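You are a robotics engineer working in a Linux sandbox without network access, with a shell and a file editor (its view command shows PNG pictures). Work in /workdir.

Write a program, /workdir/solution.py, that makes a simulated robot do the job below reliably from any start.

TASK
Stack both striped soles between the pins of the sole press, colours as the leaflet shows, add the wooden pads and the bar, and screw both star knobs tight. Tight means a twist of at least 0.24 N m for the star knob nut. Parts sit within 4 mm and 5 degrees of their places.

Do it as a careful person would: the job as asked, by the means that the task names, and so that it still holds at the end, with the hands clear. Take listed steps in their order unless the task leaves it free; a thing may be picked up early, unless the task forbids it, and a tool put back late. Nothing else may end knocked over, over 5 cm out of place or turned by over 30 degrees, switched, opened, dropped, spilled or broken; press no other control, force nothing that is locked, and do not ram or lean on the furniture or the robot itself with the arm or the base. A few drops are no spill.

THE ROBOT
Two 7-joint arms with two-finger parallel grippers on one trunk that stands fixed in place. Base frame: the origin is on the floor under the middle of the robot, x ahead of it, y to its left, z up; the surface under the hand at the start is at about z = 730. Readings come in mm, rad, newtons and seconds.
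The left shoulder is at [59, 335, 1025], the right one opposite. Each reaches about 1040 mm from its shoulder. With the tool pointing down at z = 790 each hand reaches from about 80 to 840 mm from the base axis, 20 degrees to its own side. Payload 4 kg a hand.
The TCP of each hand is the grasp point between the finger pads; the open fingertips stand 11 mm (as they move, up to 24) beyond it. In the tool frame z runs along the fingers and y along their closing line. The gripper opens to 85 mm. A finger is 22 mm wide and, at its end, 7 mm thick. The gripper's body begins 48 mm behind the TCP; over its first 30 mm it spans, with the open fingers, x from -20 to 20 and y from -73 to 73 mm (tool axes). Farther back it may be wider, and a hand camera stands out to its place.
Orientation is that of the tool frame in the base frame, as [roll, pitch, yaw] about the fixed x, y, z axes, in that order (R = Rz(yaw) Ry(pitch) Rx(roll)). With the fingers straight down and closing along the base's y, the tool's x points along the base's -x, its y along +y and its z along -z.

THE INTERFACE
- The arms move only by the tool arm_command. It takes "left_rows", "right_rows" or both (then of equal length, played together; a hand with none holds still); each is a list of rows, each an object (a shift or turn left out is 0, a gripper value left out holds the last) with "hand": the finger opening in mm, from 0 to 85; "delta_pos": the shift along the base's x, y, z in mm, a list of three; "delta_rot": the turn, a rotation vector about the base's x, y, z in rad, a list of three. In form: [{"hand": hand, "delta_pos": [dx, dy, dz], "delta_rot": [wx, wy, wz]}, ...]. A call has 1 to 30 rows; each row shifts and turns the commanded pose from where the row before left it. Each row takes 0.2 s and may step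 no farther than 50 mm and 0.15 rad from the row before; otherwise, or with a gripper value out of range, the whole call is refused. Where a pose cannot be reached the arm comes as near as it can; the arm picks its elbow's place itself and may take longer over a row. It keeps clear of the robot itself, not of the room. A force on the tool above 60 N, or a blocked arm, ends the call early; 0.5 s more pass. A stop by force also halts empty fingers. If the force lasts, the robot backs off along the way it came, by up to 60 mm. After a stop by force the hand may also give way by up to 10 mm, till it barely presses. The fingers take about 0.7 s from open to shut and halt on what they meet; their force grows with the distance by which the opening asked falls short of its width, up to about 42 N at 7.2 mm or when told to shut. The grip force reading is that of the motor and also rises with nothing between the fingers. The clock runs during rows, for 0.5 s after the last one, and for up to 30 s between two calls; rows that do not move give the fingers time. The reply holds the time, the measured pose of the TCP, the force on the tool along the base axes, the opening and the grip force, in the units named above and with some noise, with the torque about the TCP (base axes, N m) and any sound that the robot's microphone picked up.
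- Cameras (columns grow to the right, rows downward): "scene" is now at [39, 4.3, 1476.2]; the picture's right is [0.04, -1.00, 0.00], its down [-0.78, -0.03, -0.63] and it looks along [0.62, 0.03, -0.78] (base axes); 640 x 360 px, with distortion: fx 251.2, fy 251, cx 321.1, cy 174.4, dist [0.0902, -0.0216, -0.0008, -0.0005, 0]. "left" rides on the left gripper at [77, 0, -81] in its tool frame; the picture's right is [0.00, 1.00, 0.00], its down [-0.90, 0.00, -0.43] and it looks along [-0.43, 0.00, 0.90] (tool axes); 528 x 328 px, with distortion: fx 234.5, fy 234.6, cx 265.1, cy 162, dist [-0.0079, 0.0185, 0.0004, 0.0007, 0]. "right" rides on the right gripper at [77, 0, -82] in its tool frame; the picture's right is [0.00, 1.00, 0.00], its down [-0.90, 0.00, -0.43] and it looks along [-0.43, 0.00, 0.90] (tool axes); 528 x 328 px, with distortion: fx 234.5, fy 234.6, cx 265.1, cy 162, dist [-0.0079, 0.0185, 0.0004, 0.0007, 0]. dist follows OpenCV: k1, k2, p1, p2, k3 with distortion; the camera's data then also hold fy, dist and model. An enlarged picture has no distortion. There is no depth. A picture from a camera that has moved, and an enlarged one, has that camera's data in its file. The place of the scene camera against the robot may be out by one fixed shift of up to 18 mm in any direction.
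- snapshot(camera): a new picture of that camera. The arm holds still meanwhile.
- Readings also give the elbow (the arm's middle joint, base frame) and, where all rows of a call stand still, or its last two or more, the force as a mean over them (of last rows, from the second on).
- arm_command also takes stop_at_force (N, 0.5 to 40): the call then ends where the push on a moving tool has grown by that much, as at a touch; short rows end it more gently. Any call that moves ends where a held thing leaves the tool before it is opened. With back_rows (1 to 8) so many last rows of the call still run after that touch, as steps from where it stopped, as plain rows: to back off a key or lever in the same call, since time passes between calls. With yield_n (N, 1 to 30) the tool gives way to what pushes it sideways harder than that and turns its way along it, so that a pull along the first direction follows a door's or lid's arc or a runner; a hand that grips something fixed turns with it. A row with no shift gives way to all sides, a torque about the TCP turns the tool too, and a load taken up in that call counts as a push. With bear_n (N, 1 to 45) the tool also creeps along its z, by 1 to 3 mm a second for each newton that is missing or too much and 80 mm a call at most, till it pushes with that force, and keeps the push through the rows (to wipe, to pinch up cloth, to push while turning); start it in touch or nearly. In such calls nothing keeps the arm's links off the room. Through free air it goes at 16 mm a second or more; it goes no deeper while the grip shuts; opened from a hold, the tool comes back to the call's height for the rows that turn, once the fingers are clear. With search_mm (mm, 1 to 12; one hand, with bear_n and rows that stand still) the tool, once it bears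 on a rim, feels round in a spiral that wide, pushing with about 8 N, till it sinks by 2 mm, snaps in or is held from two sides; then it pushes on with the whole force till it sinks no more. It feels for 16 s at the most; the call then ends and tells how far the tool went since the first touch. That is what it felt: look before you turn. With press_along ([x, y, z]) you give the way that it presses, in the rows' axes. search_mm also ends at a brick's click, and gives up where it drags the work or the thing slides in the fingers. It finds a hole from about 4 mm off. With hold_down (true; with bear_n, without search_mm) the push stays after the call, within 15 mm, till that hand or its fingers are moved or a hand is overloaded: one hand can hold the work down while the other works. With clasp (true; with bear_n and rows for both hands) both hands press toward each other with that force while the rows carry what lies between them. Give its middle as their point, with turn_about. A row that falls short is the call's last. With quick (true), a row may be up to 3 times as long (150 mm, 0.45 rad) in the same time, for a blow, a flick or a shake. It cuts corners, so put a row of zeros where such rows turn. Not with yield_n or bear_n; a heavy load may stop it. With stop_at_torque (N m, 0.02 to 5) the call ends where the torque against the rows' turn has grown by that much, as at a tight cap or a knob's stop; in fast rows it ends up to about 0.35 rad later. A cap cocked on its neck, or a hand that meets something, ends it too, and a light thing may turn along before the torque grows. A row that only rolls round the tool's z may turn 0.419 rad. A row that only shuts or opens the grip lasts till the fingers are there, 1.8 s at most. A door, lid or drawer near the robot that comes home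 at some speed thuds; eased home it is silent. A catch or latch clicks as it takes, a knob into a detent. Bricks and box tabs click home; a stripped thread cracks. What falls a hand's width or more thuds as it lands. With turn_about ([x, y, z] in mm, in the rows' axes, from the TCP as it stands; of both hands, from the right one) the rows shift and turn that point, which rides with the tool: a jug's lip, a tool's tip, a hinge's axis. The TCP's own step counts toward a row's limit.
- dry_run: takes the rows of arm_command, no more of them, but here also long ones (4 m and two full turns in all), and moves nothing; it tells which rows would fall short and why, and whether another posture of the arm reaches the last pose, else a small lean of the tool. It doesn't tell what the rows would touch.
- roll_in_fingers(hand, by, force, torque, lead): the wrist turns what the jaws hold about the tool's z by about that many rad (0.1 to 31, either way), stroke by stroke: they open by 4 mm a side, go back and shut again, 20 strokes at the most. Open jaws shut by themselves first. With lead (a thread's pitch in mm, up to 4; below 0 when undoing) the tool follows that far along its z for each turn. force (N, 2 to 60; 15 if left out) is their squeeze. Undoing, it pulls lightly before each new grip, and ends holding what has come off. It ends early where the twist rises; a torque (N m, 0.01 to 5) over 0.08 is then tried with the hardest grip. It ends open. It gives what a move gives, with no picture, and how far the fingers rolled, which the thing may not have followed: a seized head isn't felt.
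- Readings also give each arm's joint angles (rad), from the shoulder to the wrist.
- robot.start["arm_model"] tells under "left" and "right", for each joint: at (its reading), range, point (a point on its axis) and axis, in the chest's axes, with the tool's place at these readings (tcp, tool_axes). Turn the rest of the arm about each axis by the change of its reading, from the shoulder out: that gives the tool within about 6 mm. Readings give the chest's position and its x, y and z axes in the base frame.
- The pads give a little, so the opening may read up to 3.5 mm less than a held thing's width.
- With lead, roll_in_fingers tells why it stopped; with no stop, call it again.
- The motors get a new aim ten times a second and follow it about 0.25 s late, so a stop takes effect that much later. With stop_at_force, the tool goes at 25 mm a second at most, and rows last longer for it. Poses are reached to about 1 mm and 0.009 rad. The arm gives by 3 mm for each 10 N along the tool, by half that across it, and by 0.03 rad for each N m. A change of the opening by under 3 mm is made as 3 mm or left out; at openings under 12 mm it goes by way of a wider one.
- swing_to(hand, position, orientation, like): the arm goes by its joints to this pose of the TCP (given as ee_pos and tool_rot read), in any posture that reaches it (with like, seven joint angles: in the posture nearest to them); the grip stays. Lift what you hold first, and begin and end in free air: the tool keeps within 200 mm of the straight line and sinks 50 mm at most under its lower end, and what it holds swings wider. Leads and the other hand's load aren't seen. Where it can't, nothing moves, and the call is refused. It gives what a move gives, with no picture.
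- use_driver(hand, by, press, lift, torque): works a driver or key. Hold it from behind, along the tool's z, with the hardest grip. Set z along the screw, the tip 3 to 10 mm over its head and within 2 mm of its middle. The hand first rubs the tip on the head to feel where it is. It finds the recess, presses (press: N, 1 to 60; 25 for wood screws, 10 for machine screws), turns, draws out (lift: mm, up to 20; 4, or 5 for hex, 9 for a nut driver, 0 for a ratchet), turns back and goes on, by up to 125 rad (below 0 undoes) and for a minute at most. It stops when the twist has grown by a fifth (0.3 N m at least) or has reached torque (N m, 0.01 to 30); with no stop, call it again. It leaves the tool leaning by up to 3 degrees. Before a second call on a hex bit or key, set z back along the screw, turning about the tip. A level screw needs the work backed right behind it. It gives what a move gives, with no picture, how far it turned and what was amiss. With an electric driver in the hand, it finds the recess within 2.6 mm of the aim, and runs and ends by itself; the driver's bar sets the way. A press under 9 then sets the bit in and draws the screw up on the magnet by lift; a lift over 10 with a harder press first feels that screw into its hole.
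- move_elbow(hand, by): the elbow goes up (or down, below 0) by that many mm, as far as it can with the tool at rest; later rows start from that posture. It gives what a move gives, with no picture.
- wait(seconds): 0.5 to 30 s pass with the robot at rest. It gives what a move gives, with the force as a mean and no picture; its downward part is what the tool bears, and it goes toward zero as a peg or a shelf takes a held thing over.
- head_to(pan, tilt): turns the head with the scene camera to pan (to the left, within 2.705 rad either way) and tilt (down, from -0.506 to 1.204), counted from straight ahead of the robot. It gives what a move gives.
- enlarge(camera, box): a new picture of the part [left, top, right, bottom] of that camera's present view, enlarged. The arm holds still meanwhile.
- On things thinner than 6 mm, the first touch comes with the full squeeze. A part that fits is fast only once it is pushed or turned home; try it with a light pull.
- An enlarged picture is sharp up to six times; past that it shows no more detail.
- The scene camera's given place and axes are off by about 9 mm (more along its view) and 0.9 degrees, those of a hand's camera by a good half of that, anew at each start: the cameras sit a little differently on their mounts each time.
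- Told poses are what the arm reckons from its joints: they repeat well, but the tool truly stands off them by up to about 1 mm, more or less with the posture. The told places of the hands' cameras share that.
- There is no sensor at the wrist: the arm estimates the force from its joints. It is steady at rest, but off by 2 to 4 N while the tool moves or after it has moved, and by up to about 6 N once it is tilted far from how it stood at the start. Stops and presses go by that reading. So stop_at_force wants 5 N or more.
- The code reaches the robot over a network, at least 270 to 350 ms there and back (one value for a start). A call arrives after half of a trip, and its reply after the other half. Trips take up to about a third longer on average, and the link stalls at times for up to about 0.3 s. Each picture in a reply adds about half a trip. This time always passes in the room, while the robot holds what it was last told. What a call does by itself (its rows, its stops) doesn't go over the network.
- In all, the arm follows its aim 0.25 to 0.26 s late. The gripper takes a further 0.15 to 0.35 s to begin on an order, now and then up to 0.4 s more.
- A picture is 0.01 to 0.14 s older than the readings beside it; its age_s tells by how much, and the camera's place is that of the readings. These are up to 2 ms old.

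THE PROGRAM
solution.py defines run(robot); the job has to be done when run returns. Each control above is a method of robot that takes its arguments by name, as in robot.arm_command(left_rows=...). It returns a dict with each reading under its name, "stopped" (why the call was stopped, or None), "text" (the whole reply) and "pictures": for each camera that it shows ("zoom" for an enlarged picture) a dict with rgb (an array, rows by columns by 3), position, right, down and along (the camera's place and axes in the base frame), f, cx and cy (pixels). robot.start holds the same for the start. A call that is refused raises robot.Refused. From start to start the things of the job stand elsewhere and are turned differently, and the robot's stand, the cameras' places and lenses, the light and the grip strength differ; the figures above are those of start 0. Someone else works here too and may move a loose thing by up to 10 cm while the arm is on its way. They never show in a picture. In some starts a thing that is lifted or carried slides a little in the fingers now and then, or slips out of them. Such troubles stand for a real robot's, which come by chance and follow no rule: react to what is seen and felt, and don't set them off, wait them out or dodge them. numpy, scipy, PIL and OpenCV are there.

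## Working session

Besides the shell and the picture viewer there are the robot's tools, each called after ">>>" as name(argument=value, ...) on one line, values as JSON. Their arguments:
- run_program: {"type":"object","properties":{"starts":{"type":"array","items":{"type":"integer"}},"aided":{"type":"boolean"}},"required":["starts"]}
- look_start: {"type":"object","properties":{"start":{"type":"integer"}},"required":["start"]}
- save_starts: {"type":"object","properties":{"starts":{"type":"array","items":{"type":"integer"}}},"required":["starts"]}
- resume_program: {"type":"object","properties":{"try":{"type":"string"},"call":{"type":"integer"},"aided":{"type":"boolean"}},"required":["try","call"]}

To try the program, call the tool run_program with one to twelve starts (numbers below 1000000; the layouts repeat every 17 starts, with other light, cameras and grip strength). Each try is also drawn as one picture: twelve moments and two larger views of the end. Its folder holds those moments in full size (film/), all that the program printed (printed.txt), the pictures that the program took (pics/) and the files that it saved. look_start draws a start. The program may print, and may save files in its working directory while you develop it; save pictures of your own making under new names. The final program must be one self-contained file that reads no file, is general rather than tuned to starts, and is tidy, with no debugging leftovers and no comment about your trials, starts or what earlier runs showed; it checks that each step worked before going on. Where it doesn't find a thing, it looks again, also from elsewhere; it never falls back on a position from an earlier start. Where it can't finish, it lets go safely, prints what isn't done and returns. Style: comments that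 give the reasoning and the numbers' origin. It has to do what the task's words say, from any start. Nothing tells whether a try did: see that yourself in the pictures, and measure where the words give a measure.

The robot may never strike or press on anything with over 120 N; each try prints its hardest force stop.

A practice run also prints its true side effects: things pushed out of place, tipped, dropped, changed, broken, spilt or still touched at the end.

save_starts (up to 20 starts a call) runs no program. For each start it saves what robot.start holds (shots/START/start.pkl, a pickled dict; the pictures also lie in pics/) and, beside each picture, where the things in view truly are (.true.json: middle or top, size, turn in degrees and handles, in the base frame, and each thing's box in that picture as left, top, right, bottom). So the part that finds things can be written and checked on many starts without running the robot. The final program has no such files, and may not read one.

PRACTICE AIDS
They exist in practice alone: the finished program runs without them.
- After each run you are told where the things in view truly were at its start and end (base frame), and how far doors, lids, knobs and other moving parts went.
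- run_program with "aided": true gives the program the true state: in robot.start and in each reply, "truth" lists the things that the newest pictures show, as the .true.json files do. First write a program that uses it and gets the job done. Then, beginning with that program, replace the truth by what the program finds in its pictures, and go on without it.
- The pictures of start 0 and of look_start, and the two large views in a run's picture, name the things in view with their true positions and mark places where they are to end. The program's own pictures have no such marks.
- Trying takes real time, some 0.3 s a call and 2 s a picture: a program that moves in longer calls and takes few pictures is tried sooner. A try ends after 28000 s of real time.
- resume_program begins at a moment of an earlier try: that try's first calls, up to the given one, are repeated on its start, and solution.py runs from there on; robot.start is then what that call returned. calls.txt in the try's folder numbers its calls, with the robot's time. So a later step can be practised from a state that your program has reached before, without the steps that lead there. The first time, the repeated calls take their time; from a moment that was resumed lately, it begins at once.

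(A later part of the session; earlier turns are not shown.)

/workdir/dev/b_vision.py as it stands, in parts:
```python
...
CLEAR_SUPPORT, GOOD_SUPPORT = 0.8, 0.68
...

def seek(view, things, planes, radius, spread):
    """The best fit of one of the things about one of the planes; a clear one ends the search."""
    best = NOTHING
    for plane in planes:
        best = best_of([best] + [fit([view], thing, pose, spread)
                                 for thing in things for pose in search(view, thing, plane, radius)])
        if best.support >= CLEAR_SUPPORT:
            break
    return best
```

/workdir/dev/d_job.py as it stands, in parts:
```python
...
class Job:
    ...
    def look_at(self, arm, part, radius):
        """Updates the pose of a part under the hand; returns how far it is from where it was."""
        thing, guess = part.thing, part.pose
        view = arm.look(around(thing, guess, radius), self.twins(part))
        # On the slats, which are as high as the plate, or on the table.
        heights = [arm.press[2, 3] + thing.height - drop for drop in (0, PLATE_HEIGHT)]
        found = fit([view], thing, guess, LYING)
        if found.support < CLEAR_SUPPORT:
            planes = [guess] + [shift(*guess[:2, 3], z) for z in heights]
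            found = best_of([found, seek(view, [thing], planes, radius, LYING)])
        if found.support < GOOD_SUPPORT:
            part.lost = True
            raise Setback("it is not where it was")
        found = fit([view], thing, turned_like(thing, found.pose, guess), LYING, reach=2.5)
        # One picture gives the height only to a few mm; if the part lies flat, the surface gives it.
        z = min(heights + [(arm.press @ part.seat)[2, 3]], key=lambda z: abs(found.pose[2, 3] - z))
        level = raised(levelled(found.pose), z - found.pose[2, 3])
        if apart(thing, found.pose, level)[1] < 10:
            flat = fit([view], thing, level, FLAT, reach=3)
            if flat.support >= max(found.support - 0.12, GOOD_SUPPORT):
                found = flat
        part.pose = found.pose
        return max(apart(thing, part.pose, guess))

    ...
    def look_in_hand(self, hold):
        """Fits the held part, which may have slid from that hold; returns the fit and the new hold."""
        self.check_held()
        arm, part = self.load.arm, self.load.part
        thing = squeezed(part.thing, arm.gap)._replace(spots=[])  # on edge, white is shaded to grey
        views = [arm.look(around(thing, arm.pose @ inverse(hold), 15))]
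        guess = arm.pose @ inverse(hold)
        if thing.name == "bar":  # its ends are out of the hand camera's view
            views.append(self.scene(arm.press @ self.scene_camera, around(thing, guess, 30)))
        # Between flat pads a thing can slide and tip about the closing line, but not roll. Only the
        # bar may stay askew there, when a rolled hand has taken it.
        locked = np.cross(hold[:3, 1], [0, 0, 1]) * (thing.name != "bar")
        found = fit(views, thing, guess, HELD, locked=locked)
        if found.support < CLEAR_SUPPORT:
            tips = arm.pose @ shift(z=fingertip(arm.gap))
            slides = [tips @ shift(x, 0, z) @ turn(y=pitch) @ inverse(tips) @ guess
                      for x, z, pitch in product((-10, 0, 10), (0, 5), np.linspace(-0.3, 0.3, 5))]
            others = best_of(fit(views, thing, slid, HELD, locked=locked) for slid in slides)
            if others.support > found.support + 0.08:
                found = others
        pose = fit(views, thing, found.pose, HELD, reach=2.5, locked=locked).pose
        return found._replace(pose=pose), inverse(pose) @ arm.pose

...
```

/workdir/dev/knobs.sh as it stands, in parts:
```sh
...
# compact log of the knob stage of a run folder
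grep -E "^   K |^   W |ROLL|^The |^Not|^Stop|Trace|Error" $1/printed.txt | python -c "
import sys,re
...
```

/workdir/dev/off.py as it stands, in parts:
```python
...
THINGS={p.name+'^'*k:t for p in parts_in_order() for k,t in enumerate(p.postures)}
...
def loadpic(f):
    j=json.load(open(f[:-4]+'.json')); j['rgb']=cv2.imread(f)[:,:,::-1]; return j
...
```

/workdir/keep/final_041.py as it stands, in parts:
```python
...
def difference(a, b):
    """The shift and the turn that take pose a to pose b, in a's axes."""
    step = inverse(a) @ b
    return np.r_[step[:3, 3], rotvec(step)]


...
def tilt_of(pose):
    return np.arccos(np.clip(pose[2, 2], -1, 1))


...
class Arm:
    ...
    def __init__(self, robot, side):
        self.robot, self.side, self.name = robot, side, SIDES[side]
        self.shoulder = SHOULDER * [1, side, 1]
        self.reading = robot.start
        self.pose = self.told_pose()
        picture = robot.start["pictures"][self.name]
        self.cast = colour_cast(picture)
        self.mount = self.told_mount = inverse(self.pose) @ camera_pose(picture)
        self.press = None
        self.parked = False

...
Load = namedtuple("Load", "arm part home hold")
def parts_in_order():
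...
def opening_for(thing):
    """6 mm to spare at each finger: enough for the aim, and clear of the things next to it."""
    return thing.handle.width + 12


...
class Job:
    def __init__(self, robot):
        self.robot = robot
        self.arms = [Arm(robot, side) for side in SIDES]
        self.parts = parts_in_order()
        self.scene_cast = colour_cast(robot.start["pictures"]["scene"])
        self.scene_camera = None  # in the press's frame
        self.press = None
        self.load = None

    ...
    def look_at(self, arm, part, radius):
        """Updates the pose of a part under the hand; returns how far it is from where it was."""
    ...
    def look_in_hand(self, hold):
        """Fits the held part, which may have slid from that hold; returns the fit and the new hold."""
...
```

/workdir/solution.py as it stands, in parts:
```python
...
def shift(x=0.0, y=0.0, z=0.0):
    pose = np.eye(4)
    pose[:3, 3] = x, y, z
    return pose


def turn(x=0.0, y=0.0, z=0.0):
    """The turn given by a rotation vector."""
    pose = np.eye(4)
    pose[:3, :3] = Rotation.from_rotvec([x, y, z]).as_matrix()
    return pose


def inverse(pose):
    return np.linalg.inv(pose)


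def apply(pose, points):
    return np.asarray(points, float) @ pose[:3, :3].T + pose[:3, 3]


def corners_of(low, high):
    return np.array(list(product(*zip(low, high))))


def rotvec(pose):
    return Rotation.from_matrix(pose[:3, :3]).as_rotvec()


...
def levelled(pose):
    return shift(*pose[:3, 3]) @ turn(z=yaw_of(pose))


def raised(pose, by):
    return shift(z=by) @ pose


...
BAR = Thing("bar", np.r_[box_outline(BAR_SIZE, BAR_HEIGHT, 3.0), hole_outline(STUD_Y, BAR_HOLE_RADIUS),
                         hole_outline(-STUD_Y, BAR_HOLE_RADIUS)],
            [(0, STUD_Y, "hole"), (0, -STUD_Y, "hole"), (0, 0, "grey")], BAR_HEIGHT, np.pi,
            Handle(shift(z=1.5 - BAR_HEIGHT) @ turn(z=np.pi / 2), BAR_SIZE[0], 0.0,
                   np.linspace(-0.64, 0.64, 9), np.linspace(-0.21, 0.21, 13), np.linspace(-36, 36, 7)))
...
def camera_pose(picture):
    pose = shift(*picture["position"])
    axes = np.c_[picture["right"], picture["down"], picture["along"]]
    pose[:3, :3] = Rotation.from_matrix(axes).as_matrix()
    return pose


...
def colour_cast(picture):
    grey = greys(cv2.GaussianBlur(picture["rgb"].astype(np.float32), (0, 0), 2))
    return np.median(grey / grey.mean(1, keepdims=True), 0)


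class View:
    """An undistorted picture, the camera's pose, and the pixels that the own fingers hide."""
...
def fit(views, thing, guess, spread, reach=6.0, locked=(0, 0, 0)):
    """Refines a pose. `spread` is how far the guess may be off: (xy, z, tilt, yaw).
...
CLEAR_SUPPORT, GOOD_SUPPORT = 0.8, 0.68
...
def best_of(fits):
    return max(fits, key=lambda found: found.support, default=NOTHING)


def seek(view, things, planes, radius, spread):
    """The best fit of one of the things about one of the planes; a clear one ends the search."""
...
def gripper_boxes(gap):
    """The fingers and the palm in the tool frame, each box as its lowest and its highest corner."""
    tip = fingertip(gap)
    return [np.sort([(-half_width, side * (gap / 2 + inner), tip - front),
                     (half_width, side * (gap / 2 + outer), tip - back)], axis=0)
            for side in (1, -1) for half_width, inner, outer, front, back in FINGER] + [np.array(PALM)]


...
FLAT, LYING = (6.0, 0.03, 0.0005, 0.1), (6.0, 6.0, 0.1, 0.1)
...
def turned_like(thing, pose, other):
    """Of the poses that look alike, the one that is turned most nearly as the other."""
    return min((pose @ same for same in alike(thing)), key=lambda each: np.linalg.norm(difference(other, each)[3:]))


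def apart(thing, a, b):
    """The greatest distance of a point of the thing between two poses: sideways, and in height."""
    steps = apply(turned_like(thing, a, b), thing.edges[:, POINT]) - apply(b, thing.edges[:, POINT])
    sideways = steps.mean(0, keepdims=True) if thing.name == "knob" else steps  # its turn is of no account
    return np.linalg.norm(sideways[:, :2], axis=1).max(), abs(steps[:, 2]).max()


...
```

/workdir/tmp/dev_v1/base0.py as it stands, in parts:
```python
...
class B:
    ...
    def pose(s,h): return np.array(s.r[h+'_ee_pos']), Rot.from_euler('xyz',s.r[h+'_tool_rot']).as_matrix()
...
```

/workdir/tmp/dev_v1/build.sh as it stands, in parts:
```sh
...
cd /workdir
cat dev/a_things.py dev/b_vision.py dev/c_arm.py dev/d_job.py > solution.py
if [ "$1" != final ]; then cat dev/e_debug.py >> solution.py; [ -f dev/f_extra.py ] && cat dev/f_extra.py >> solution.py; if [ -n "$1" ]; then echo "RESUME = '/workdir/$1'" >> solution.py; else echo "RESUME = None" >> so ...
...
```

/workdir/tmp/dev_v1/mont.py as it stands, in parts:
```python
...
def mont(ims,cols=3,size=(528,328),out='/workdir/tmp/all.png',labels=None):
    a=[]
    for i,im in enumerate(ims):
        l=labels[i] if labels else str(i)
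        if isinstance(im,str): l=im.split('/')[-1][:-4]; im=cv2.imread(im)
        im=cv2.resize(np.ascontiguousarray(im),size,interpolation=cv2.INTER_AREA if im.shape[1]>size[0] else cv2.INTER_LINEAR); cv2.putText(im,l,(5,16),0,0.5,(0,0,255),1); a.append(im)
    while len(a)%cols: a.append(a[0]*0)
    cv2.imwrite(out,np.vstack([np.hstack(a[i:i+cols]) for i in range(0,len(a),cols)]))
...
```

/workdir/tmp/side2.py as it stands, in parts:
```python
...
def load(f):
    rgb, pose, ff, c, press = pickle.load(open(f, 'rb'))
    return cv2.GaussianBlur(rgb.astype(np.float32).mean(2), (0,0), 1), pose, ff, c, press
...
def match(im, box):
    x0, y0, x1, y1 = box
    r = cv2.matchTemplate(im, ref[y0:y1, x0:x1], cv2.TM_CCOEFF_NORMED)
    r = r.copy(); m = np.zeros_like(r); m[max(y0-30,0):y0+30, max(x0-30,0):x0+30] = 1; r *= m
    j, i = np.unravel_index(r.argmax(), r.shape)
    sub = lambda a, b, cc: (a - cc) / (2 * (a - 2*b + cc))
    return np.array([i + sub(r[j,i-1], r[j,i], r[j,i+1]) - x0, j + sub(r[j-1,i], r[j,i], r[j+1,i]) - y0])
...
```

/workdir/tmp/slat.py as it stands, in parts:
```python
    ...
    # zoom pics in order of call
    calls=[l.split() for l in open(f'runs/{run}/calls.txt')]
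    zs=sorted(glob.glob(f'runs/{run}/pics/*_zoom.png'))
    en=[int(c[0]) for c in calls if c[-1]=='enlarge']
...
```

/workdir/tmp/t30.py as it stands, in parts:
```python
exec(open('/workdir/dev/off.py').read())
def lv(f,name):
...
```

View /workdir/tmp/all.png

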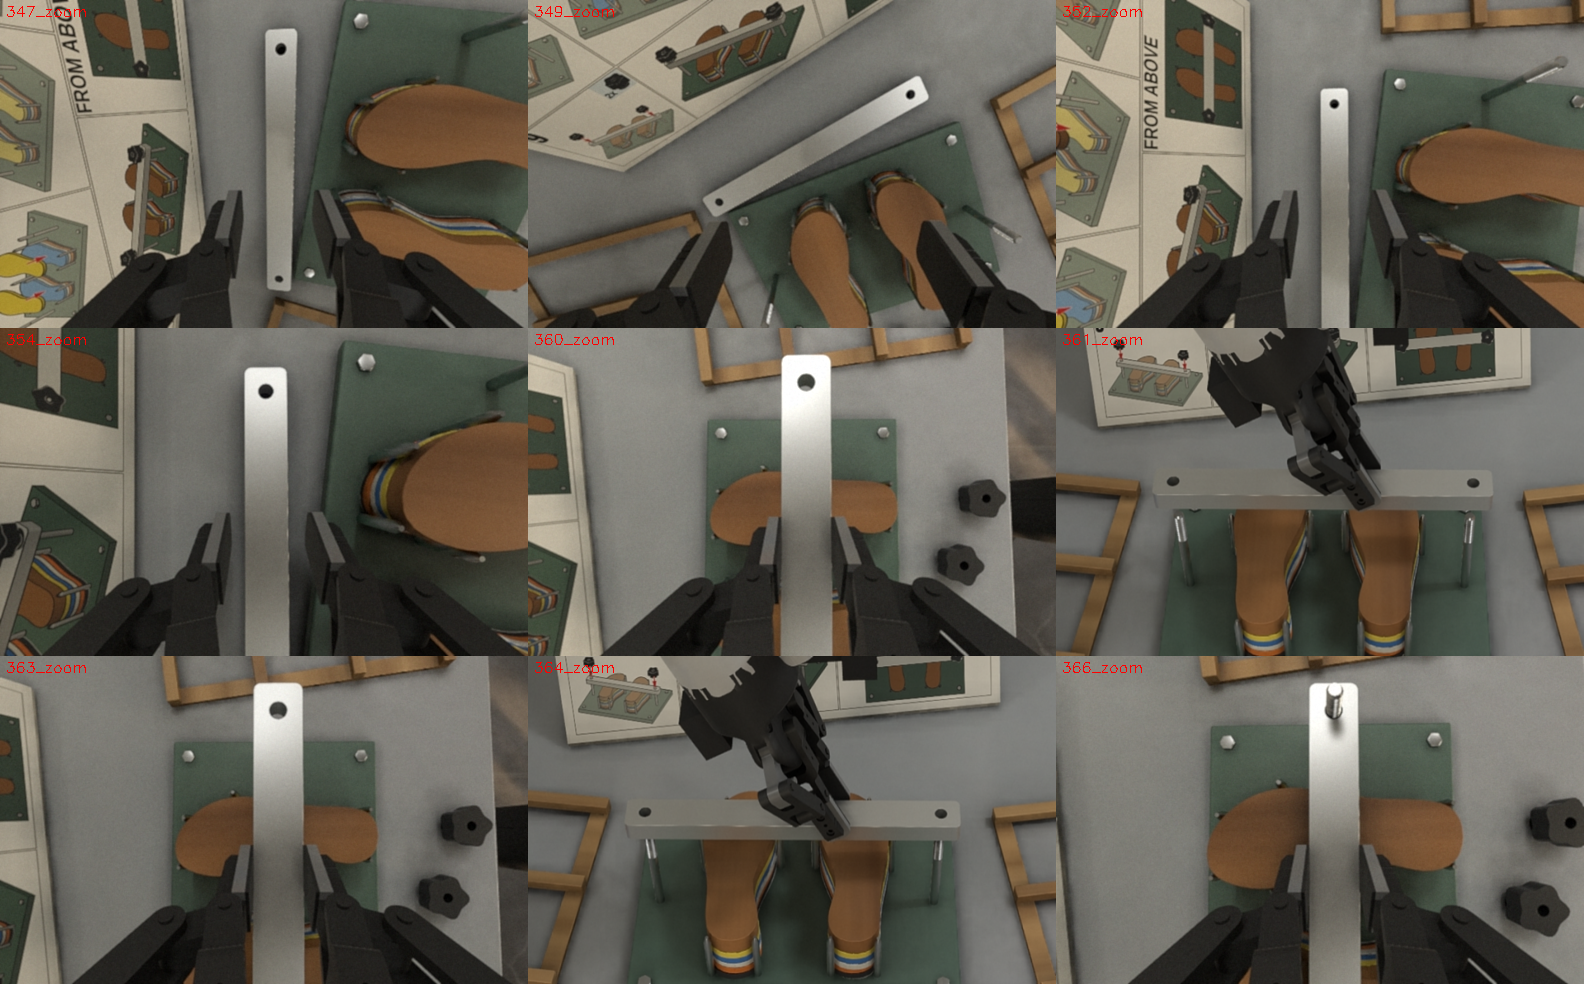

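```bash
cd /workdir && cat dev/off.py; cat > tmp/t123.py <<'EOF'
import json, numpy as np, cv2, glob
exec(open('/workdir/solution.py').read())
np.set_printoptions(suppress=True, precision=1)
def pic(p):
    j = json.load(open(p + '.json')); j['rgb'] = cv2.imread(p + '.png')[:, :, ::-1].copy(); return j
def pp(T): return '%s %s' % (T[:3, 3], np.degrees(rotvec(T)).round(2).tolist())
P = pic('runs/041_start123/pics/347_zoom'); print({k: v for k, v in P.items() if k != 'rgb'})
cast = colour_cast(pic('runs/041_start123/pics/000_left'))
cam = camera_pose(P); mount = shift(77, 0, -81); mount[:3, :3] = np.c_[[0, 1, 0], [-.9, 0, -.43], [-.43, 0, .9]]
tool = cam @ inverse(mount)
fingers = [apply(tool, corners_of(*b)) for b in gripper_boxes(38)]
view = View(P, cam, cast, fingers)
rng = np.random.default_rng(0)
for k in range(14):
    guess = shift(775 + rng.normal() * 4, 51 + rng.normal() * 4, 744 + rng.normal() * 3) @ turn(rng.normal() * .01, rng.normal() * .03, np.radians(7))
    f = fit([view], BAR, guess, LYING); s = '%.2f %s' % (f.support, pp(f.pose))
    if f.support < CLEAR_SUPPORT:
        f = best_of([f, seek(view, [BAR], [guess] + [shift(*guess[:2, 3], z) for z in (756, 744)], 110, LYING)]); s += ' seek %.2f %s' % (f.support, pp(f.pose))
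    f = fit([view], BAR, turned_like(BAR, f.pose, guess), LYING, reach=2.5)
    level = raised(levelled(f.pose), 744 - f.pose[2, 3]); flat = fit([view], BAR, level, FLAT, reach=3)
    print(s, '| fine %.2f %s' % (f.support, pp(f.pose)), 'apart %.1f' % apart(BAR, f.pose, level)[1], 'flat %.2f' % flat.support)
EOF
python tmp/t123.py
```

```text
import pickle,json,glob,sys,os
sys.path.insert(0,'/workdir/dev')
exec(''.join(open('/workdir/dev/'+f).read() for f in('a_things.py','b_vision.py','c_arm.py','d_job.py')))
from mont import mont
np.set_printoptions(suppress=True,precision=2,linewidth=220)
def pp(T): return 'None' if T is None else '%s %s' % (T[:3, 3].round(1), np.degrees(rotvec(T)).round(2).tolist())
THINGS={p.name+'^'*k:t for p in parts_in_order() for k,t in enumerate(p.postures)}
def loadv(f):
    d=pickle.load(open(f,'rb')); vs=[]
    for rgb,pose,ff,c,free in d['views']:
        v=View(dict(rgb=rgb.astype(np.float32),f=ff,cx=c[0],cy=c[1]),pose,np.ones(3)); v.free=free.astype(np.float32); vs.append(v)
    d['views']=vs; d['thing']=THINGS[d['name']]; return d
def loadpic(f):
    j=json.load(open(f[:-4]+'.json')); j['rgb']=cv2.imread(f)[:,:,::-1]; return j
def draw(v,thing,pose,s=2,gamma=1):
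    im=cv2.resize((255*(v.rgb.clip(0,255)/255)**gamma).astype(np.uint8)[:,:,::-1],None,fx=s,fy=s)
    if pose is not None:
        for u in v.project(apply(pose,thing.edges[:,:3]))*s+(s-1)/2: cv2.circle(im,tuple(np.round(u*16).clip(-1e6,1e6).astype(int).tolist()),16,(0,0,255),-1,cv2.LINE_AA,4)
    return im
{'position': [763.5, -32.2, 957.6], 'right': [-0.9841, -0.1234, -0.1274], 'down': [-0.1541, 0.9501, 0.2711], 'along': [0.0876, 0.2864, -0.9541], 'f': 234.9, 'cx': 265.4, 'cy': 162.2, 'age_s': 0.028}
0.41 [776.6  47.4 741.1] [0.88, 6.25, 7.76] seek 0.92 [768.5  46.  740.6] [1.06, 7.94, 7.88] | fine 0.84 [769.9  46.1 740.5] [-0.23, 21.99, 7.94] apart 11.2 flat 0.95
0.29 [771.3  57.2 746.4] [-1.39, 3.25, 6.55] seek 0.96 [768.3  46.  740.7] [1.3, 5.1, 7.84] | fine 0.84 [769.8  46.1 740.3] [0.01, 20.48, 7.97] apart 11.4 flat 0.94
0.97 [768.3  46.  740.5] [1.36, 5.19, 7.84] | fine 0.84 [769.8  46.  740.2] [0.09, 20.33, 7.99] apart 11.6 flat 0.94
0.66 [768.2  45.8 740.7] [1.44, 3.27, 7.84] seek 0.82 [770.2  46.1 740.1] [-0.22, 23.75, 7.99] | fine 0.59 [772.  45. 736.] [1.12, 27.94, 8.45] apart 21.0 flat 0.95
0.28 [771.9  58.4 741.6] [0.21, 4.11, 6.89] seek 0.83 [769.9  46.2 740.4] [-0.15, 21.28, 7.94] | fine 0.58 [773.4  45.1 735.4] [-0.87, 39.7, 8.14] apart 21.1 flat 0.38
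0.44 [770.8  46.2 740.5] [1.7, 2.33, 6.32] seek 0.89 [768.9  46.4 741.1] [0.17, 13.2, 7.84] | fine 0.54 [768.5  45.5 740.2] [1.69, 5.85, 7.96] apart 9.8 flat 0.95
0.83 [769.8  46.2 740.7] [-0.26, 20.75, 7.9] | fine 0.57 [773.2  46.2 734.7] [-0.96, 38.74, 8.07] apart 21.2 flat 0.37
0.39 [776.5  48.  741.6] [0.09, 8.93, 7.69] seek 0.87 [766.9  49.  750.4] [-0.32, 9.74, 7.7] | fine 0.87 [766.9  48.9 750.3] [-0.4, 11.02, 7.71] apart 9.5 flat 0.94
0.80 [766.1  59.  743.5] [-0.84, 3.45, 7.59] | fine 0.81 [765.9  59.4 744.9] [-1.85, 5.01, 7.42] apart 5.5 flat 0.76
0.40 [768.5  57.4 750.8] [1.34, 0.53, 6.11] seek 0.83 [769.8  46.2 740.7] [-0.24, 20.77, 7.91] | fine 0.56 [772.9  46.  734.8] [-0.39, 35.98, 8.21] apart 21.6 flat 0.37
0.32 [776.3  47.  740.6] [1.38, 5.36, 8.05] seek 0.96 [768.3  46.  740.6] [1.35, 5.27, 7.85] | fine 0.65 [771.   44.4 736.6] [2.29, 20.68, 8.6] apart 20.4 flat 0.94
0.36 [772.   51.  748.8] [-4.07, 4.55, 5.5] seek 0.92 [768.5  46.1 740.7] [0.94, 8.4, 7.87] | fine 0.88 [769.   46.5 741.2] [-0.23, 15.35, 7.78] apart 8.0 flat 0.95
0.73 [770.6  45.1 738.7] [0.86, 23.82, 8.35] seek 0.88 [769.1  46.4 741.3] [-0.08, 15.38, 7.82] | fine 0.59 [771.3  44.7 736.6] [1.56, 22.07, 8.36] apart 19.2 flat 0.95
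0.28 [773.6  60.  744.6] [-1.52, 0.58, 7.59] seek 0.97 [768.   46.2 741. ] [1.27, 2.56, 7.79] | fine 0.61 [768.9  44.9 739.3] [2.24, 6.73, 8.01] apart 12.2 flat 0.95
```

```bash
cd /workdir && cat > dev/t_bar.py <<'EOF'
"""look_at on saved bar pictures, from guesses that are a little off or shifted along the bar"""
import re, sys, time
exec(open('/workdir/dev/off.py').read())
if len(sys.argv) > 1 and sys.argv[1] == 'old': exec(open('/workdir/keep/final_041.py').read())
rng = np.random.default_rng(1)
tot = dict(n=0, bad=0, fail=0, rolled=0)
for d in sorted(glob.glob('/workdir/runs/040_start*')):
    txt = open(d + '/printed.txt').read()
    shots = [int(l.split()[0]) for l in open(d + '/calls.txt') if l.split()[-1] == 'enlarge']
    pics = sorted(glob.glob(d + '/pics/*_zoom.png'), key=lambda p: int(os.path.basename(p).split('_')[0]))
    assert len(shots) == len(pics), (len(shots), len(pics))
    st = pickle.load(open(sorted(glob.glob(d + '/s*.pkl'))[-1], 'rb'))
    side = None; k = 0
    for l in txt.splitlines():
        m = re.match(r'GRIP bar (\w+)', l)
        if m: side = m.group(1)
        m = re.match(r'\s+\[(\d+) t\d+\] look bar sup (\S+) n\d+ \[(.*?)\] \[(.*?)\]', l)
        if not m: continue
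        call = int(m.group(1)); pos = np.array(m.group(3).split(), float); rv = np.radians(eval(m.group(4)))
        A = st['arms'][0 if side == 'left' else 1]
        P = loadpic(pics[shots.index(call)])
        class FA: pass
        arm = FA(); arm.press = A['press']; tool = camera_pose(P) @ inverse(A['told_mount'])
        fingers = [apply(tool, corners_of(*b)) for b in gripper_boxes(38)]
        view = View(P, tool @ A['mount'], A['cast'], fingers); arm.look = lambda *a: view
        ref = shift(*pos) @ turn(*rv); seated = pos[2] > 790; close = tool[2, 3] - pos[2] < 70
        res = []
        for along in (0, 0, 0, 9, -9, 14, -14, 22, -22) + (() if close or seated else (40, -40, 70, -70)):
            if seated and along: continue
            job = Job.__new__(Job); job.parts = parts_in_order(); part = job.parts[12]; part.thing = part.postures[0]; part.lost = False
            noise = 0 if seated else 1 if close else 3
            part.pose = ref @ shift(rng.normal() * noise, along + rng.normal() * noise, rng.normal() * noise) @ turn(0, rng.normal() * .01 * noise, 0)
            tot['n'] += 1
            try: job.look_at(arm, part, 25 if close or seated else 110)
            except Setback: res.append('  F  '); tot['fail'] += 1; continue
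            e = difference(ref, turned_like(BAR, part.pose, ref)); bad = abs(e[1]) > 6; rolled = abs(e[4]) > .1
            tot['bad'] += bad; tot['rolled'] += rolled
            res.append('%4.0f%s' % (e[1], 'R' if rolled else '!' if bad else ' '))
        print(d[-8:], call, 'seat ' if seated else 'close' if close else 'far  ', ' '.join(res), flush=True)
print(tot)
EOF
python dev/t_bar.py old > tmp/bar_old.txt 2>&1; cat tmp/bar_old.txt
```

```text
start105 296 far      0     0     0     0     0     0     0    19!    0     0     0     0     0 
start105 298 close   -1    -0     0     9!   -9!   15!  -15!   22!  -21!
start105 315 seat     0     0     0 
start113 297 far     -0    -0    -0    11!   -0    19!   -0    19!  -20!   -0   -20!   69!  -20!
start113 299 far      0    -0    -0     0    -8!   19!  -20!   19!    0    -0    -0    -0     0 
start113 301 close   -0     0     0     0     0    19!  -15!   19!  -21!
start113 321 seat    -0    -0    -0 
start113 325 seat     0     0     0 
start113 327 seat     0     0     0 
start114 290 far     -0    -0    -0    11!   -0    18!   -0    19!  -19!   -0    -0    -0    -0 
start114 292 close    1    -1     2    10!   -8!   15!  -14!   21!  -21!
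start114 315 seat     0     0     0 
start115 293 far     -0    -0    -0    -0   -10!   18!   -0    18!   -0    -0    -0    -0    -0 
start115 295 close    0     0     0     5    -9!   12!  -14!   24!  -22!
start115 321 seat     0     0     0 
start116 284 far      0     0     0     7!    0     0     0     0     0    40!    0     0     0 
start116 286 close   -2     1     2    10!   -8!   15!  -15!   23!  -21!
start116 301 far     -0    -0    -0    -0    -9!   -0    -0    -0    -0    -0    -0    -0    -0 
start116 304 far      0     0     0    12!    0    12!    0    19!    0     0     0     0     0 
start116 306 close   -0    -1     1    10!   -8!   11!  -13!   21!  -23!
start116 323 seat     0     0     0 
start117 286 far     -0    -0    -0    -0    -0    -0    -0    19!   -0    -0    -0    -0    -0 
start117 289 far      0     0     0     0   -18!    0     0     0   -28!    0   -33!    8!    8!
start117 292 far     -0    -0    -0     0    -0    19!   -0    19!   -0    -0    -0    -0    -0 
start117 294 close   -1    -1    -0    11!   -7!   13!  -16!   23!  -24!
start117 311 seat    -0    -0    -0 
start118 287 far     -0    -0    -0    -0    -0     9!  -11!   16!  -19!   -0    -0    -0    -0 
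start118 289 close   -0    -0    -0     9!   -0    -0    -0    -0    -0 
start118 297 far     -0    -9!   -0    -0    -9!   -0   -10R   -0   -29!   -0    -0    -0    -0 
start118 299 far      0     0     0     0   -11!    0   -18!    0   -18!    0     0     0     0 
start118 301 close    0     0     0     9!   -9!    9!    0    21!    0 
start118 311 far      0     0     0    11!    0    11!  -18!    0     0     0     0     0     0 
start118 313 far     -0    -0    -0    -0    -0    -0   -18!   -0   -26!   -0    -0    -0    -0 
start118 315 close    0     0     0     9!  -11!   20!   -8!   19!  -18!
start118 333 seat    -0    -0    -0 
start119 295 far      0     0     0     9!   -9!    0   -11!    0   -26!    0     0     0     0 
start119 297 close    1    -1     2R   10!   -8!   13R  -15!   26!  -22!
start119 315 seat    -0    -0    -0 
start120 284 far      0     0     0     9!    0     9!  -12!   18!  -19!    0     0     0     0 
start120 286 close    0     0     0     0     0     0     0     0     0 
start120 303 seat    -0    -0    -0 
start121 284 far     -0    -0    -0    -0    -9!   -0   -19!   -0   -19!   -0   -36!   -0    -0 
start121 286 close    1     1     0     9!   -9!   15!  -15!   22!  -22!
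start121 303 seat    -0    -0    -0 
_start24 284 far     -0    -0    -0    -0    -1R   18!   -0    19!   -0    31!   -0    -0    -0 
_start24 286 close   -2    -0    -0     9!  -10!   15!  -14!   23!  -26!
_start24 309 seat     0     0     0 
_start30 289 far     -0    -0    -0     0    -0    18!   -0    18!    0     0     0     0    -0 
_start30 291 close   -0     0    -0    -0    -0    19!   -0    19!  -21!
_start30 301 far     -0    -0    -0    -0    -0    -0   -19!    0   -19!   -0    -0    -0    -0 
_start30 303 close   -0     0    -0    -0    -0    -0   -19!   20!  -19!
_start30 323 seat     0     0     0 
{'n': 472, 'bad': np.int64(143), 'fail': 0, 'rolled': np.int64(4)}
```

```bash
cd /workdir && python - <<'EOF'
def sub(path, old, new):
    s = open(path).read(); assert s.count(old) == 1, (path, old, s.count(old)); open(path, 'w').write(s.replace(old, new))
b, d = 'dev/b_vision.py', 'dev/d_job.py'
sub(b, '''def seek(view, things''', '''def leaves_doubt(found):
    """Whether a better fit may lie near by. The bar's long edges fit wherever it lies along them."""
    return found.support < CLEAR_SUPPORT or found.thing.name == "bar"


def seek(view, things''')
sub(d, '''        if found.support < CLEAR_SUPPORT:
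            planes = [guess]''', '''        if leaves_doubt(found):
            planes = [guess]''')
sub(d, '''        found = fit([view], thing, turned_like(thing, found.pose, guess), LYING, reach=2.5)
        # One picture gives the height only to a few mm; if the part lies flat, the surface gives it.
        z = min(heights + [(arm.press @ part.seat)[2, 3]], key=lambda z: abs(found.pose[2, 3] - z))
        level = raised(levelled(found.pose), z - found.pose[2, 3])
        if apart(thing, found.pose, level)[1] < 10:
            flat = fit([view], thing, level, FLAT, reach=3)
            if flat.support >= max(found.support - 0.12, GOOD_SUPPORT):
                found = flat
        part.pose = found.pose
''', '''        rough = turned_like(thing, found.pose, guess)
        free = fit([view], thing, rough, LYING, reach=2.5)
        # One picture gives the height only to a few mm, and the narrow bar's roll hardly at all.
        # If the part lies flat, the surface gives both; so a flat pose near by may fit a little worse.
        z = min(heights + [(arm.press @ part.seat)[2, 3]], key=lambda z: abs(rough[2, 3] - z))
        level = raised(levelled(rough), z - rough[2, 3])
        flat = fit([view], thing, level, FLAT, reach=3)
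        worse = 0.12 if apart(thing, free.pose, level)[1] < 10 else 0.0
        part.pose = flat.pose if flat.support >= max(free.support - worse, GOOD_SUPPORT) else free.pose
''')
EOF
time python dev/t_bar.py > tmp/bar_new.txt 2>&1; cat tmp/bar_new.txt
```

```text
start105 296 far      0     0     0     0     0     0     0     0     0     0     0     0     0 
start105 298 close   -1    -0     0     9!   -9!   15!  -15!   22!  -21!
start105 315 seat     0     0     0 
start113 297 far     -0    -0    -0    11!   -0    -0    -0    19!  -20!   -0   -20!   69!  -20!
start113 299 far     -0    -0    -0    -0    -0     0   -10!    0    -0    -0    -0    -0    -0 
start113 301 close    0     0     0     0     0     0   -15!    0     0 
start113 321 seat    -0    -0    -0 
start113 325 seat     0     0     0 
start113 327 seat     0     0     0 
start114 290 far     -0    -0    -0    -0    -0    -0    -0    -0    -0    -0    -0    -0    -0 
start114 292 close    1    -1     2    10!   -8!   15!  -14!   21!  -21!
start114 315 seat    -0    -0    -0 
start115 293 far     -0    -0    -0    -0    -0    -0    -0    -0    -0    -0    -0    -0    -0 
start115 295 close    0     0     0     5    -9!   13!    4    24!  -22!
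start115 321 seat    -0    -0    -0 
start116 284 far      0     0     0     0     0     0     0     0     0     0     0     0     0 
start116 286 close   -2     1     2    10!   -8!   15!  -15!   23!  -21!
start116 301 far     -0    -0    -0    -0    -0    -0    -0    -0    -0    -0    -0    -0    -0 
start116 304 far      0     0     0     0     0     0     0     0     0     0     0     0     0 
start116 306 close   -0    -1     1    10!   -8!   11!  -13!   21!  -23!
start116 323 seat     0     0     0 
start117 286 far     -0    -0    -0    -0    -0    -0    -0    -0    -0    -0    -0    -0    -0 
start117 289 far      0     0     0     0     8!    0     0     0     8!    0     8!    8!    8!
start117 292 far      0     0    -0    -0    -0    -0    -0     0    -0    -0    -0    -0     0 
start117 294 close   -1    -1    -0    11!   -7!   13!  -16!   23!  -24!
start117 311 seat    -0    -0    -0 
start118 287 far     -0    -0    -0    -0    -0    -0    -0    -0    -0    -0    -0    -0    -0 
start118 289 close   -0    -0    -0    -0    -0    -0    -0    -0    -0 
start118 297 far     -0    -0    -0    -0    -0    -0    -0    -0    -0    -0    -0    -0    -0 
start118 299 far      0     0     0     0     0     0     0     0     0     0     0     0     0 
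start118 301 close    0     0     0     0     0     0     0    21!    0 
start118 311 far      0    -0     0     0     0     0     0     0     0     0     0     0     0 
start118 313 far     -0    -0    -0    -0    -0    -0    -0    -0    -0    -0    -0    -0    -0 
start118 315 close    0     0     0     0     0     0     0     0     0 
start118 333 seat    -0    -0    -0 
start119 295 far      0     0     0     0     0     0     0     0     0     0     0     0     0 
start119 297 close    1    -1     2    10!   -8!   14!  -15!   26!  -22!
start119 315 seat    -0    -0    -0 
start120 284 far      0     0     0     0     0     0     0     0     0     0     0     0     0 
start120 286 close    0     0     0     0     0     0     0     0     0 
start120 303 seat    -0    -0    -0 
start121 284 far     -0    -0    -0    -0    -0    -0    -0    -0    -0    -0    -0    -0    -0 
start121 286 close    1     1     0     9!   -9!   15!  -15!   22!  -22!
start121 303 seat    -0    -0    -0 
_start24 284 far     -0    -0    -0    -0    -0    -0    -0    -0    -0    -0    -0    -0    -0 
_start24 286 close   -2    -0    -0     9!  -10!   15!  -14!   23!  -26!
_start24 309 seat     0     0     0 
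_start30 289 far     -0    -0    -0    -0    -0    -0    -0    -0    -0    -0     0    -0    -0 
_start30 291 close    0    -0     0     0    -0    -0     0    -0    -0 
_start30 301 far     -0    -0    -0    -0    -0    -0    -0    -0    -0    -0    -0    -0    -0 
_start30 303 close   -0    -0     0    -0    -0    -0    -0    -0    -0 
_start30 323 seat     0     0     0 
{'n': 472, 'bad': np.int64(66), 'fail': 0, 'rolled': np.int64(0)}
real	4m53.707s
user	4m53.338s
sys	0m0.214s
```

```bash
cd /workdir && cat > dev/t_bar2.py <<'EOF'
"""look_in_hand on saved bar pictures, from holds that are shifted along the bar"""
import re, sys, time
exec(open('/workdir/dev/off.py').read())
if len(sys.argv) > 1 and sys.argv[1] == 'old': exec(open('/workdir/keep/final_041.py').read())
tot = dict(n=0, bad=0, fail=0); show = []
for d in sorted(glob.glob('/workdir/runs/040_start*')):
    txt = open(d + '/printed.txt').read()
    shots = [int(l.split()[0]) for l in open(d + '/calls.txt') if l.split()[-1] == 'enlarge']
    pics = sorted(glob.glob(d + '/pics/*_zoom.png'), key=lambda p: int(os.path.basename(p).split('_')[0]))
    if d.endswith('113'): show += [pics[shots.index(c)] for c in (297, 299)]
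    if d.endswith('117'): show += [pics[shots.index(c)] for c in (286, 289)]
    st = pickle.load(open(sorted(glob.glob(d + '/s*.pkl'))[-1], 'rb'))
    side = None; first = False
    for l in txt.splitlines():
        m = re.match(r'GRIP bar (\w+)', l)
        if m: side = m.group(1); first = True
        m = re.match(r'\s+\[(\d+) t\d+\] hand bar sup (\S+) n\d+ \[(.*?)\] \[(.*?)\]', l)
        if not m or not first: continue
        first = False
        call = int(m.group(1)); pos = np.array(m.group(3).split(), float); rv = np.radians(eval(m.group(4)))
        A = st['arms'][0 if side == 'left' else 1]
        P = loadpic(pics[shots.index(call - 1)]); S = loadpic(pics[shots.index(call)])
        class FA: pass
        arm = FA(); arm.press = A['press']; arm.pose = tool = camera_pose(P) @ inverse(A['told_mount']); arm.gap = 26; arm.holds = lambda t: True
        view = View(P, tool @ A['mount'], A['cast'], [apply(tool, corners_of(*b)) for b in gripper_boxes(26)]); arm.look = lambda *a: view
        ref = shift(*pos) @ turn(*rv); res = []; t = time.process_time()
        for along in (0, 3, 9, -9, 14, -14, 20, -20, 28, -28, 40, -40):
            job = Job.__new__(Job); job.parts = parts_in_order(); part = job.parts[12]; part.thing = part.postures[0]
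            job.scene_camera = st['job']['scene_camera']; job.scene = lambda cam, pts: View(S, cam, st['job']['scene_cast'])
            hold = inverse(ref @ shift(0, along, 0)) @ tool; job.load = Load(arm, part, None, hold)
            f, h = job.look_in_hand(hold); e = difference(ref, f.pose); tot['n'] += 1
            fail = f.support < GOOD_SUPPORT; bad = not fail and abs(e[1]) > 2; tot['fail'] += fail; tot['bad'] += bad
            res.append('%3.0f/%.2f%s' % (e[1], f.support, 'F' if fail else '!' if bad else ' '))
        print(d[-3:], call, ' '.join(res), '%.1f s' % ((time.process_time() - t) / 12), flush=True)
print(tot); mont(show, cols=2)
EOF
time python dev/t_bar2.py
```

```text
105 305  -0/0.92   -0/0.92   -0/0.92   -0/0.92   -0/0.92   -0/0.92   17/0.73! -20/0.73!  31/0.72! -20/0.73!  42/0.71! -38/0.67F 0.9 s
113 308  -0/0.90   -0/0.90   -0/0.90   -0/0.90   -0/0.90   -0/0.90   20/0.71! -19/0.71!  30/0.68F -26/0.65F  40/0.66F -39/0.62F 0.9 s
114 299  -0/0.96   -0/0.96   -0/0.97   -0/0.96   -0/0.96   -0/0.96   19/0.76! -20/0.76!  30/0.74! -20/0.76!  46/0.72! -37/0.72! 0.8 s
115 302   0/0.93    0/0.93    0/0.93    0/0.93    0/0.93    0/0.93   19/0.74! -19/0.74!  27/0.70! -32/0.71!  40/0.71! -41/0.68F 0.8 s
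116 293  -2/0.65F   0/0.65F  14/0.65F -10/0.67F  14/0.65F -13/0.70!  14/0.65F -21/0.68!  27/0.58F -29/0.67F  43/0.54F -41/0.71! 0.9 s
116 313   0/0.96    0/0.96    0/0.96    0/0.96    0/0.96    0/0.96   19/0.78! -19/0.76!  31/0.74! -19/0.76!  38/0.76! -43/0.66F 0.8 s
117 301   0/0.95    0/0.95    0/0.95    0/0.95    0/0.95    0/0.95   19/0.73! -20/0.73!  29/0.69! -32/0.66F  40/0.69! -43/0.65F 0.8 s
118 322  -0/0.89   -0/0.89   -0/0.89   -0/0.89   -0/0.89   -0/0.89   19/0.74! -18/0.68F  28/0.73! -29/0.61F  37/0.71! -44/0.59F 0.9 s
119 304   0/0.92    0/0.92    0/0.92    0/0.92    0/0.92    0/0.92   19/0.70! -19/0.74!  26/0.68! -28/0.71!  38/0.64F -41/0.67F 0.8 s
120 293  -0/0.87   -0/0.87   -0/0.87   -0/0.87   -0/0.87   -0/0.87   19/0.69! -19/0.66F  26/0.68F -27/0.62F  42/0.66F -37/0.60F 0.8 s
121 293   0/0.85    0/0.85    0/0.85    0/0.85    0/0.85    0/0.85   20/0.70! -19/0.67F  28/0.68F -30/0.61F  39/0.65F -37/0.58F 0.8 s
t24 293   0/0.93    0/0.93    0/0.93    0/0.93    0/0.93    0/0.93   19/0.74! -17/0.74!  26/0.71! -27/0.68!  45/0.73! -38/0.65F 0.8 s
t30 310   0/0.93    0/0.93    0/0.93    0/0.93    0/0.93    0/0.93   19/0.73! -20/0.74!  30/0.68F -27/0.71!  42/0.67F -38/0.68F 0.8 s
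{'n': 156, 'bad': np.int64(47), 'fail': np.int64(37)}
real	2m8.612s
user	2m8.011s
sys	0m0.720s
```

View /workdir/tmp/all.png

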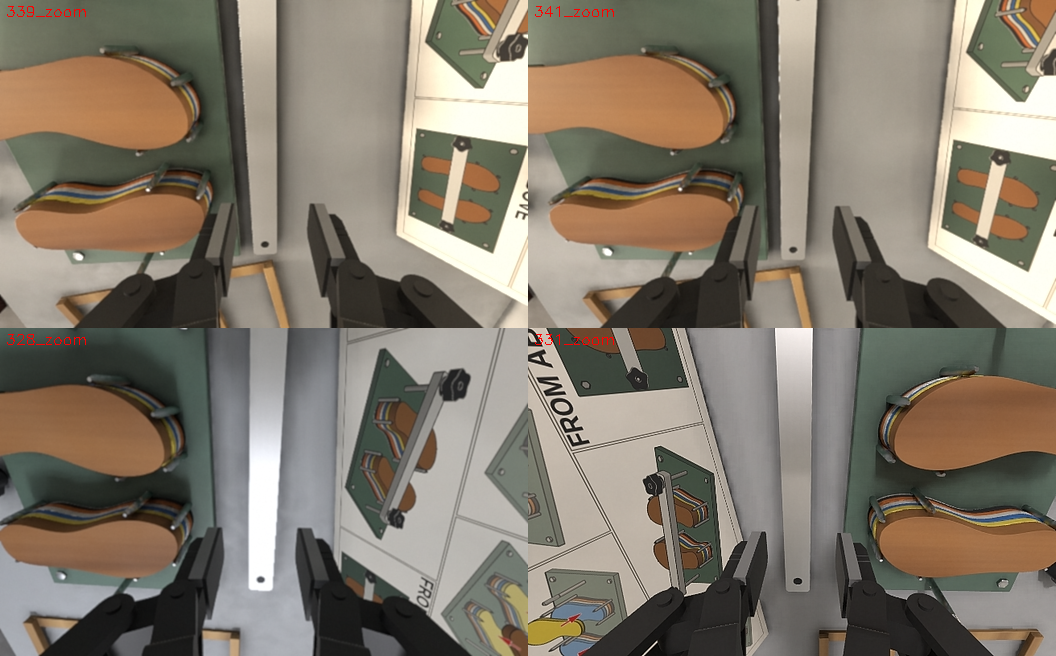

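```bash
cd /workdir && python - <<'EOF'
def sub(path, old, new):
    s = open(path).read(); assert s.count(old) == 1, (path, old, s.count(old)); open(path, 'w').write(s.replace(old, new))
d = 'dev/d_job.py'
sub(d, '''        if found.support < CLEAR_SUPPORT:
            tips = arm.pose''', '''        if leaves_doubt(found):
            tips = arm.pose''')
sub(d, '''np.linspace(-0.3, 0.3, 5))]
            others''', '''np.linspace(-0.3, 0.3, 5))]
            if thing.name == "bar":  # it may have been pushed along when its ends were out of view
                slides += [guess @ shift(y=y) for y in range(-100, 101, 10)]
            others''')
EOF
time python dev/t_bar2.py
```

```text
105 305  -0/0.92   -0/0.92   -0/0.92   -0/0.92   -0/0.92   -0/0.92   -0/0.92   -0/0.92   -0/0.92   -0/0.92   -0/0.92   -0/0.92  1.4 s
113 308  -0/0.90   -0/0.90   -0/0.90   -0/0.90   -0/0.90   -0/0.90   -0/0.90   -0/0.90   -0/0.90   -0/0.90   -0/0.90   -0/0.90  1.4 s
114 299  -0/0.96   -0/0.96   -0/0.97   -0/0.96   -0/0.96   -0/0.96   -0/0.96   -0/0.96   -0/0.96   -0/0.96   -0/0.96   -0/0.96  1.4 s
115 302   0/0.93    0/0.93    0/0.93    0/0.93    0/0.93    0/0.93    0/0.93    0/0.93    0/0.93    0/0.93    0/0.93    0/0.93  1.5 s
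116 293 -69/0.87! -69/0.87! -69/0.87! -69/0.87! -69/0.87! -69/0.87! -69/0.87! -69/0.87! -69/0.88! -69/0.87! -60/0.80! -69/0.87! 1.4 s
116 313   0/0.96    0/0.96    0/0.96    0/0.96    0/0.96    0/0.96    0/0.96    0/0.96    0/0.96    0/0.96    0/0.96    0/0.96  1.4 s
117 301   0/0.95    0/0.95    0/0.95    0/0.95    0/0.95    0/0.95    0/0.95    0/0.95    0/0.95    0/0.95    0/0.95    0/0.95  1.3 s
118 322  -0/0.89   -0/0.89   -0/0.89   -0/0.89   -0/0.89   -0/0.89   -0/0.89   -0/0.89   -0/0.89   -0/0.89   -0/0.89   -0/0.89  1.5 s
119 304   0/0.92    0/0.92    0/0.92    0/0.92    0/0.92    0/0.92    0/0.92    0/0.92    0/0.92    0/0.92    0/0.92    0/0.92  1.5 s
120 293  -0/0.87   -0/0.87   -0/0.87   -0/0.87   -0/0.87   -0/0.87   -0/0.87   -0/0.87   -0/0.86   -0/0.87   -0/0.87   -0/0.87  1.5 s
121 293   0/0.85    0/0.85    0/0.85    0/0.85    0/0.85    0/0.85    0/0.85    0/0.85    0/0.85    0/0.85    0/0.85    0/0.85  1.4 s
t24 293   0/0.93    0/0.93    0/0.93    0/0.93    0/0.93    0/0.93    0/0.93    0/0.93    0/0.93    0/0.93    0/0.93    0/0.93  1.4 s
t30 310   0/0.93    0/0.93    0/0.93    0/0.93    0/0.93    0/0.93    0/0.93    0/0.93    0/0.93    0/0.93    0/0.93    0/0.93  1.4 s
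{'n': 156, 'bad': np.int64(12), 'fail': np.int64(0)}
real	3m43.122s
user	3m42.579s
sys	0m0.660s
```

```bash
cd /workdir && cat > dev/t_look.py <<'EOF'
"""old against new look_at on saved pictures of all parts"""
import re, sys, time
exec(open('/workdir/dev/off.py').read())
OLD = {}; exec(open('/workdir/keep/final_041.py').read(), OLD)
rng = np.random.default_rng(1); n = 0; worst = []
for d in [f'/workdir/runs/040_start{k}' for k in sys.argv[1:]]:
    txt = open(d + '/printed.txt').read()
    shots = [int(l.split()[0]) for l in open(d + '/calls.txt') if l.split()[-1] == 'enlarge']
    pics = sorted(glob.glob(d + '/pics/*_zoom.png'), key=lambda p: int(os.path.basename(p).split('_')[0]))
    st = pickle.load(open(sorted(glob.glob(d + '/s*.pkl'))[-1], 'rb'))
    for l in txt.splitlines():
        m = re.match(r'GRIP .* (left|right) hold', l)
        if m: side = m.group(1)
        m = re.match(r'\s+\[(\d+) t\d+\] look ([a-z ]+) sup (\S+) n\d+ \[(.*?)\] \[(.*?)\]', l)
        if not m or m.group(2) == 'bar': continue
        call = int(m.group(1)); pos = np.array(m.group(4).split(), float); rv = np.radians(eval(m.group(5)))
        A = st['arms'][0 if side == 'left' else 1]; P = loadpic(pics[shots.index(call)])
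        class FA: pass
        arm = FA(); arm.press = A['press']; tool = camera_pose(P) @ inverse(A['told_mount'])
        view = View(P, tool @ A['mount'], A['cast'], [apply(tool, corners_of(*b)) for b in gripper_boxes(opening_for(THINGS[m.group(2)]))]); arm.look = lambda *a: view
        ref = shift(*pos) @ turn(*rv); guess = ref @ shift(*rng.normal(size=3) * [2, 2, 2]) @ turn(*rng.normal(size=3) * .015); out = []
        for J, pio in ((OLD['Job'], OLD['parts_in_order']), (Job, parts_in_order)):
            job = J.__new__(J); job.parts = pio(); part = next(p for p in job.parts if p.name == m.group(2)); part.thing = part.postures[0]; part.lost = False; part.pose = guess
            try: job.look_at(arm, part, 25); out.append(part.pose)
            except Exception as e: out.append(None)
        n += 1
        if out[0] is None or out[1] is None: print(d[-3:], call, m.group(2), 'failed', [o is None for o in out]); continue
        e = [max(apart(part.thing, o, ref)) for o in out]; worst.append(e)
        if max(e) > 1: print(d[-3:], call, m.group(2), 'old %.1f new %.1f' % tuple(e), 'tilt %.0f' % np.degrees(tilt_of(ref)), flush=True)
print(n, np.percentile(worst, (50, 90, 100), axis=0))
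EOF
(python dev/t_look.py 116 113 30 118 119 120 > tmp/l1.txt 2>&1 &  python dev/t_look.py 24 105 114 115 117 121 > tmp/l2.txt 2>&1; wait); cat tmp/l1.txt tmp/l2.txt
```

```text
116 260 right pad old 14.2 new 14.2 tilt 17
243 [[ 0.05  0.05]
 [ 0.06  0.06]
 [14.22 14.22]]
240 [[0.05 0.05]
 [0.06 0.06]
 [0.07 0.07]]
```

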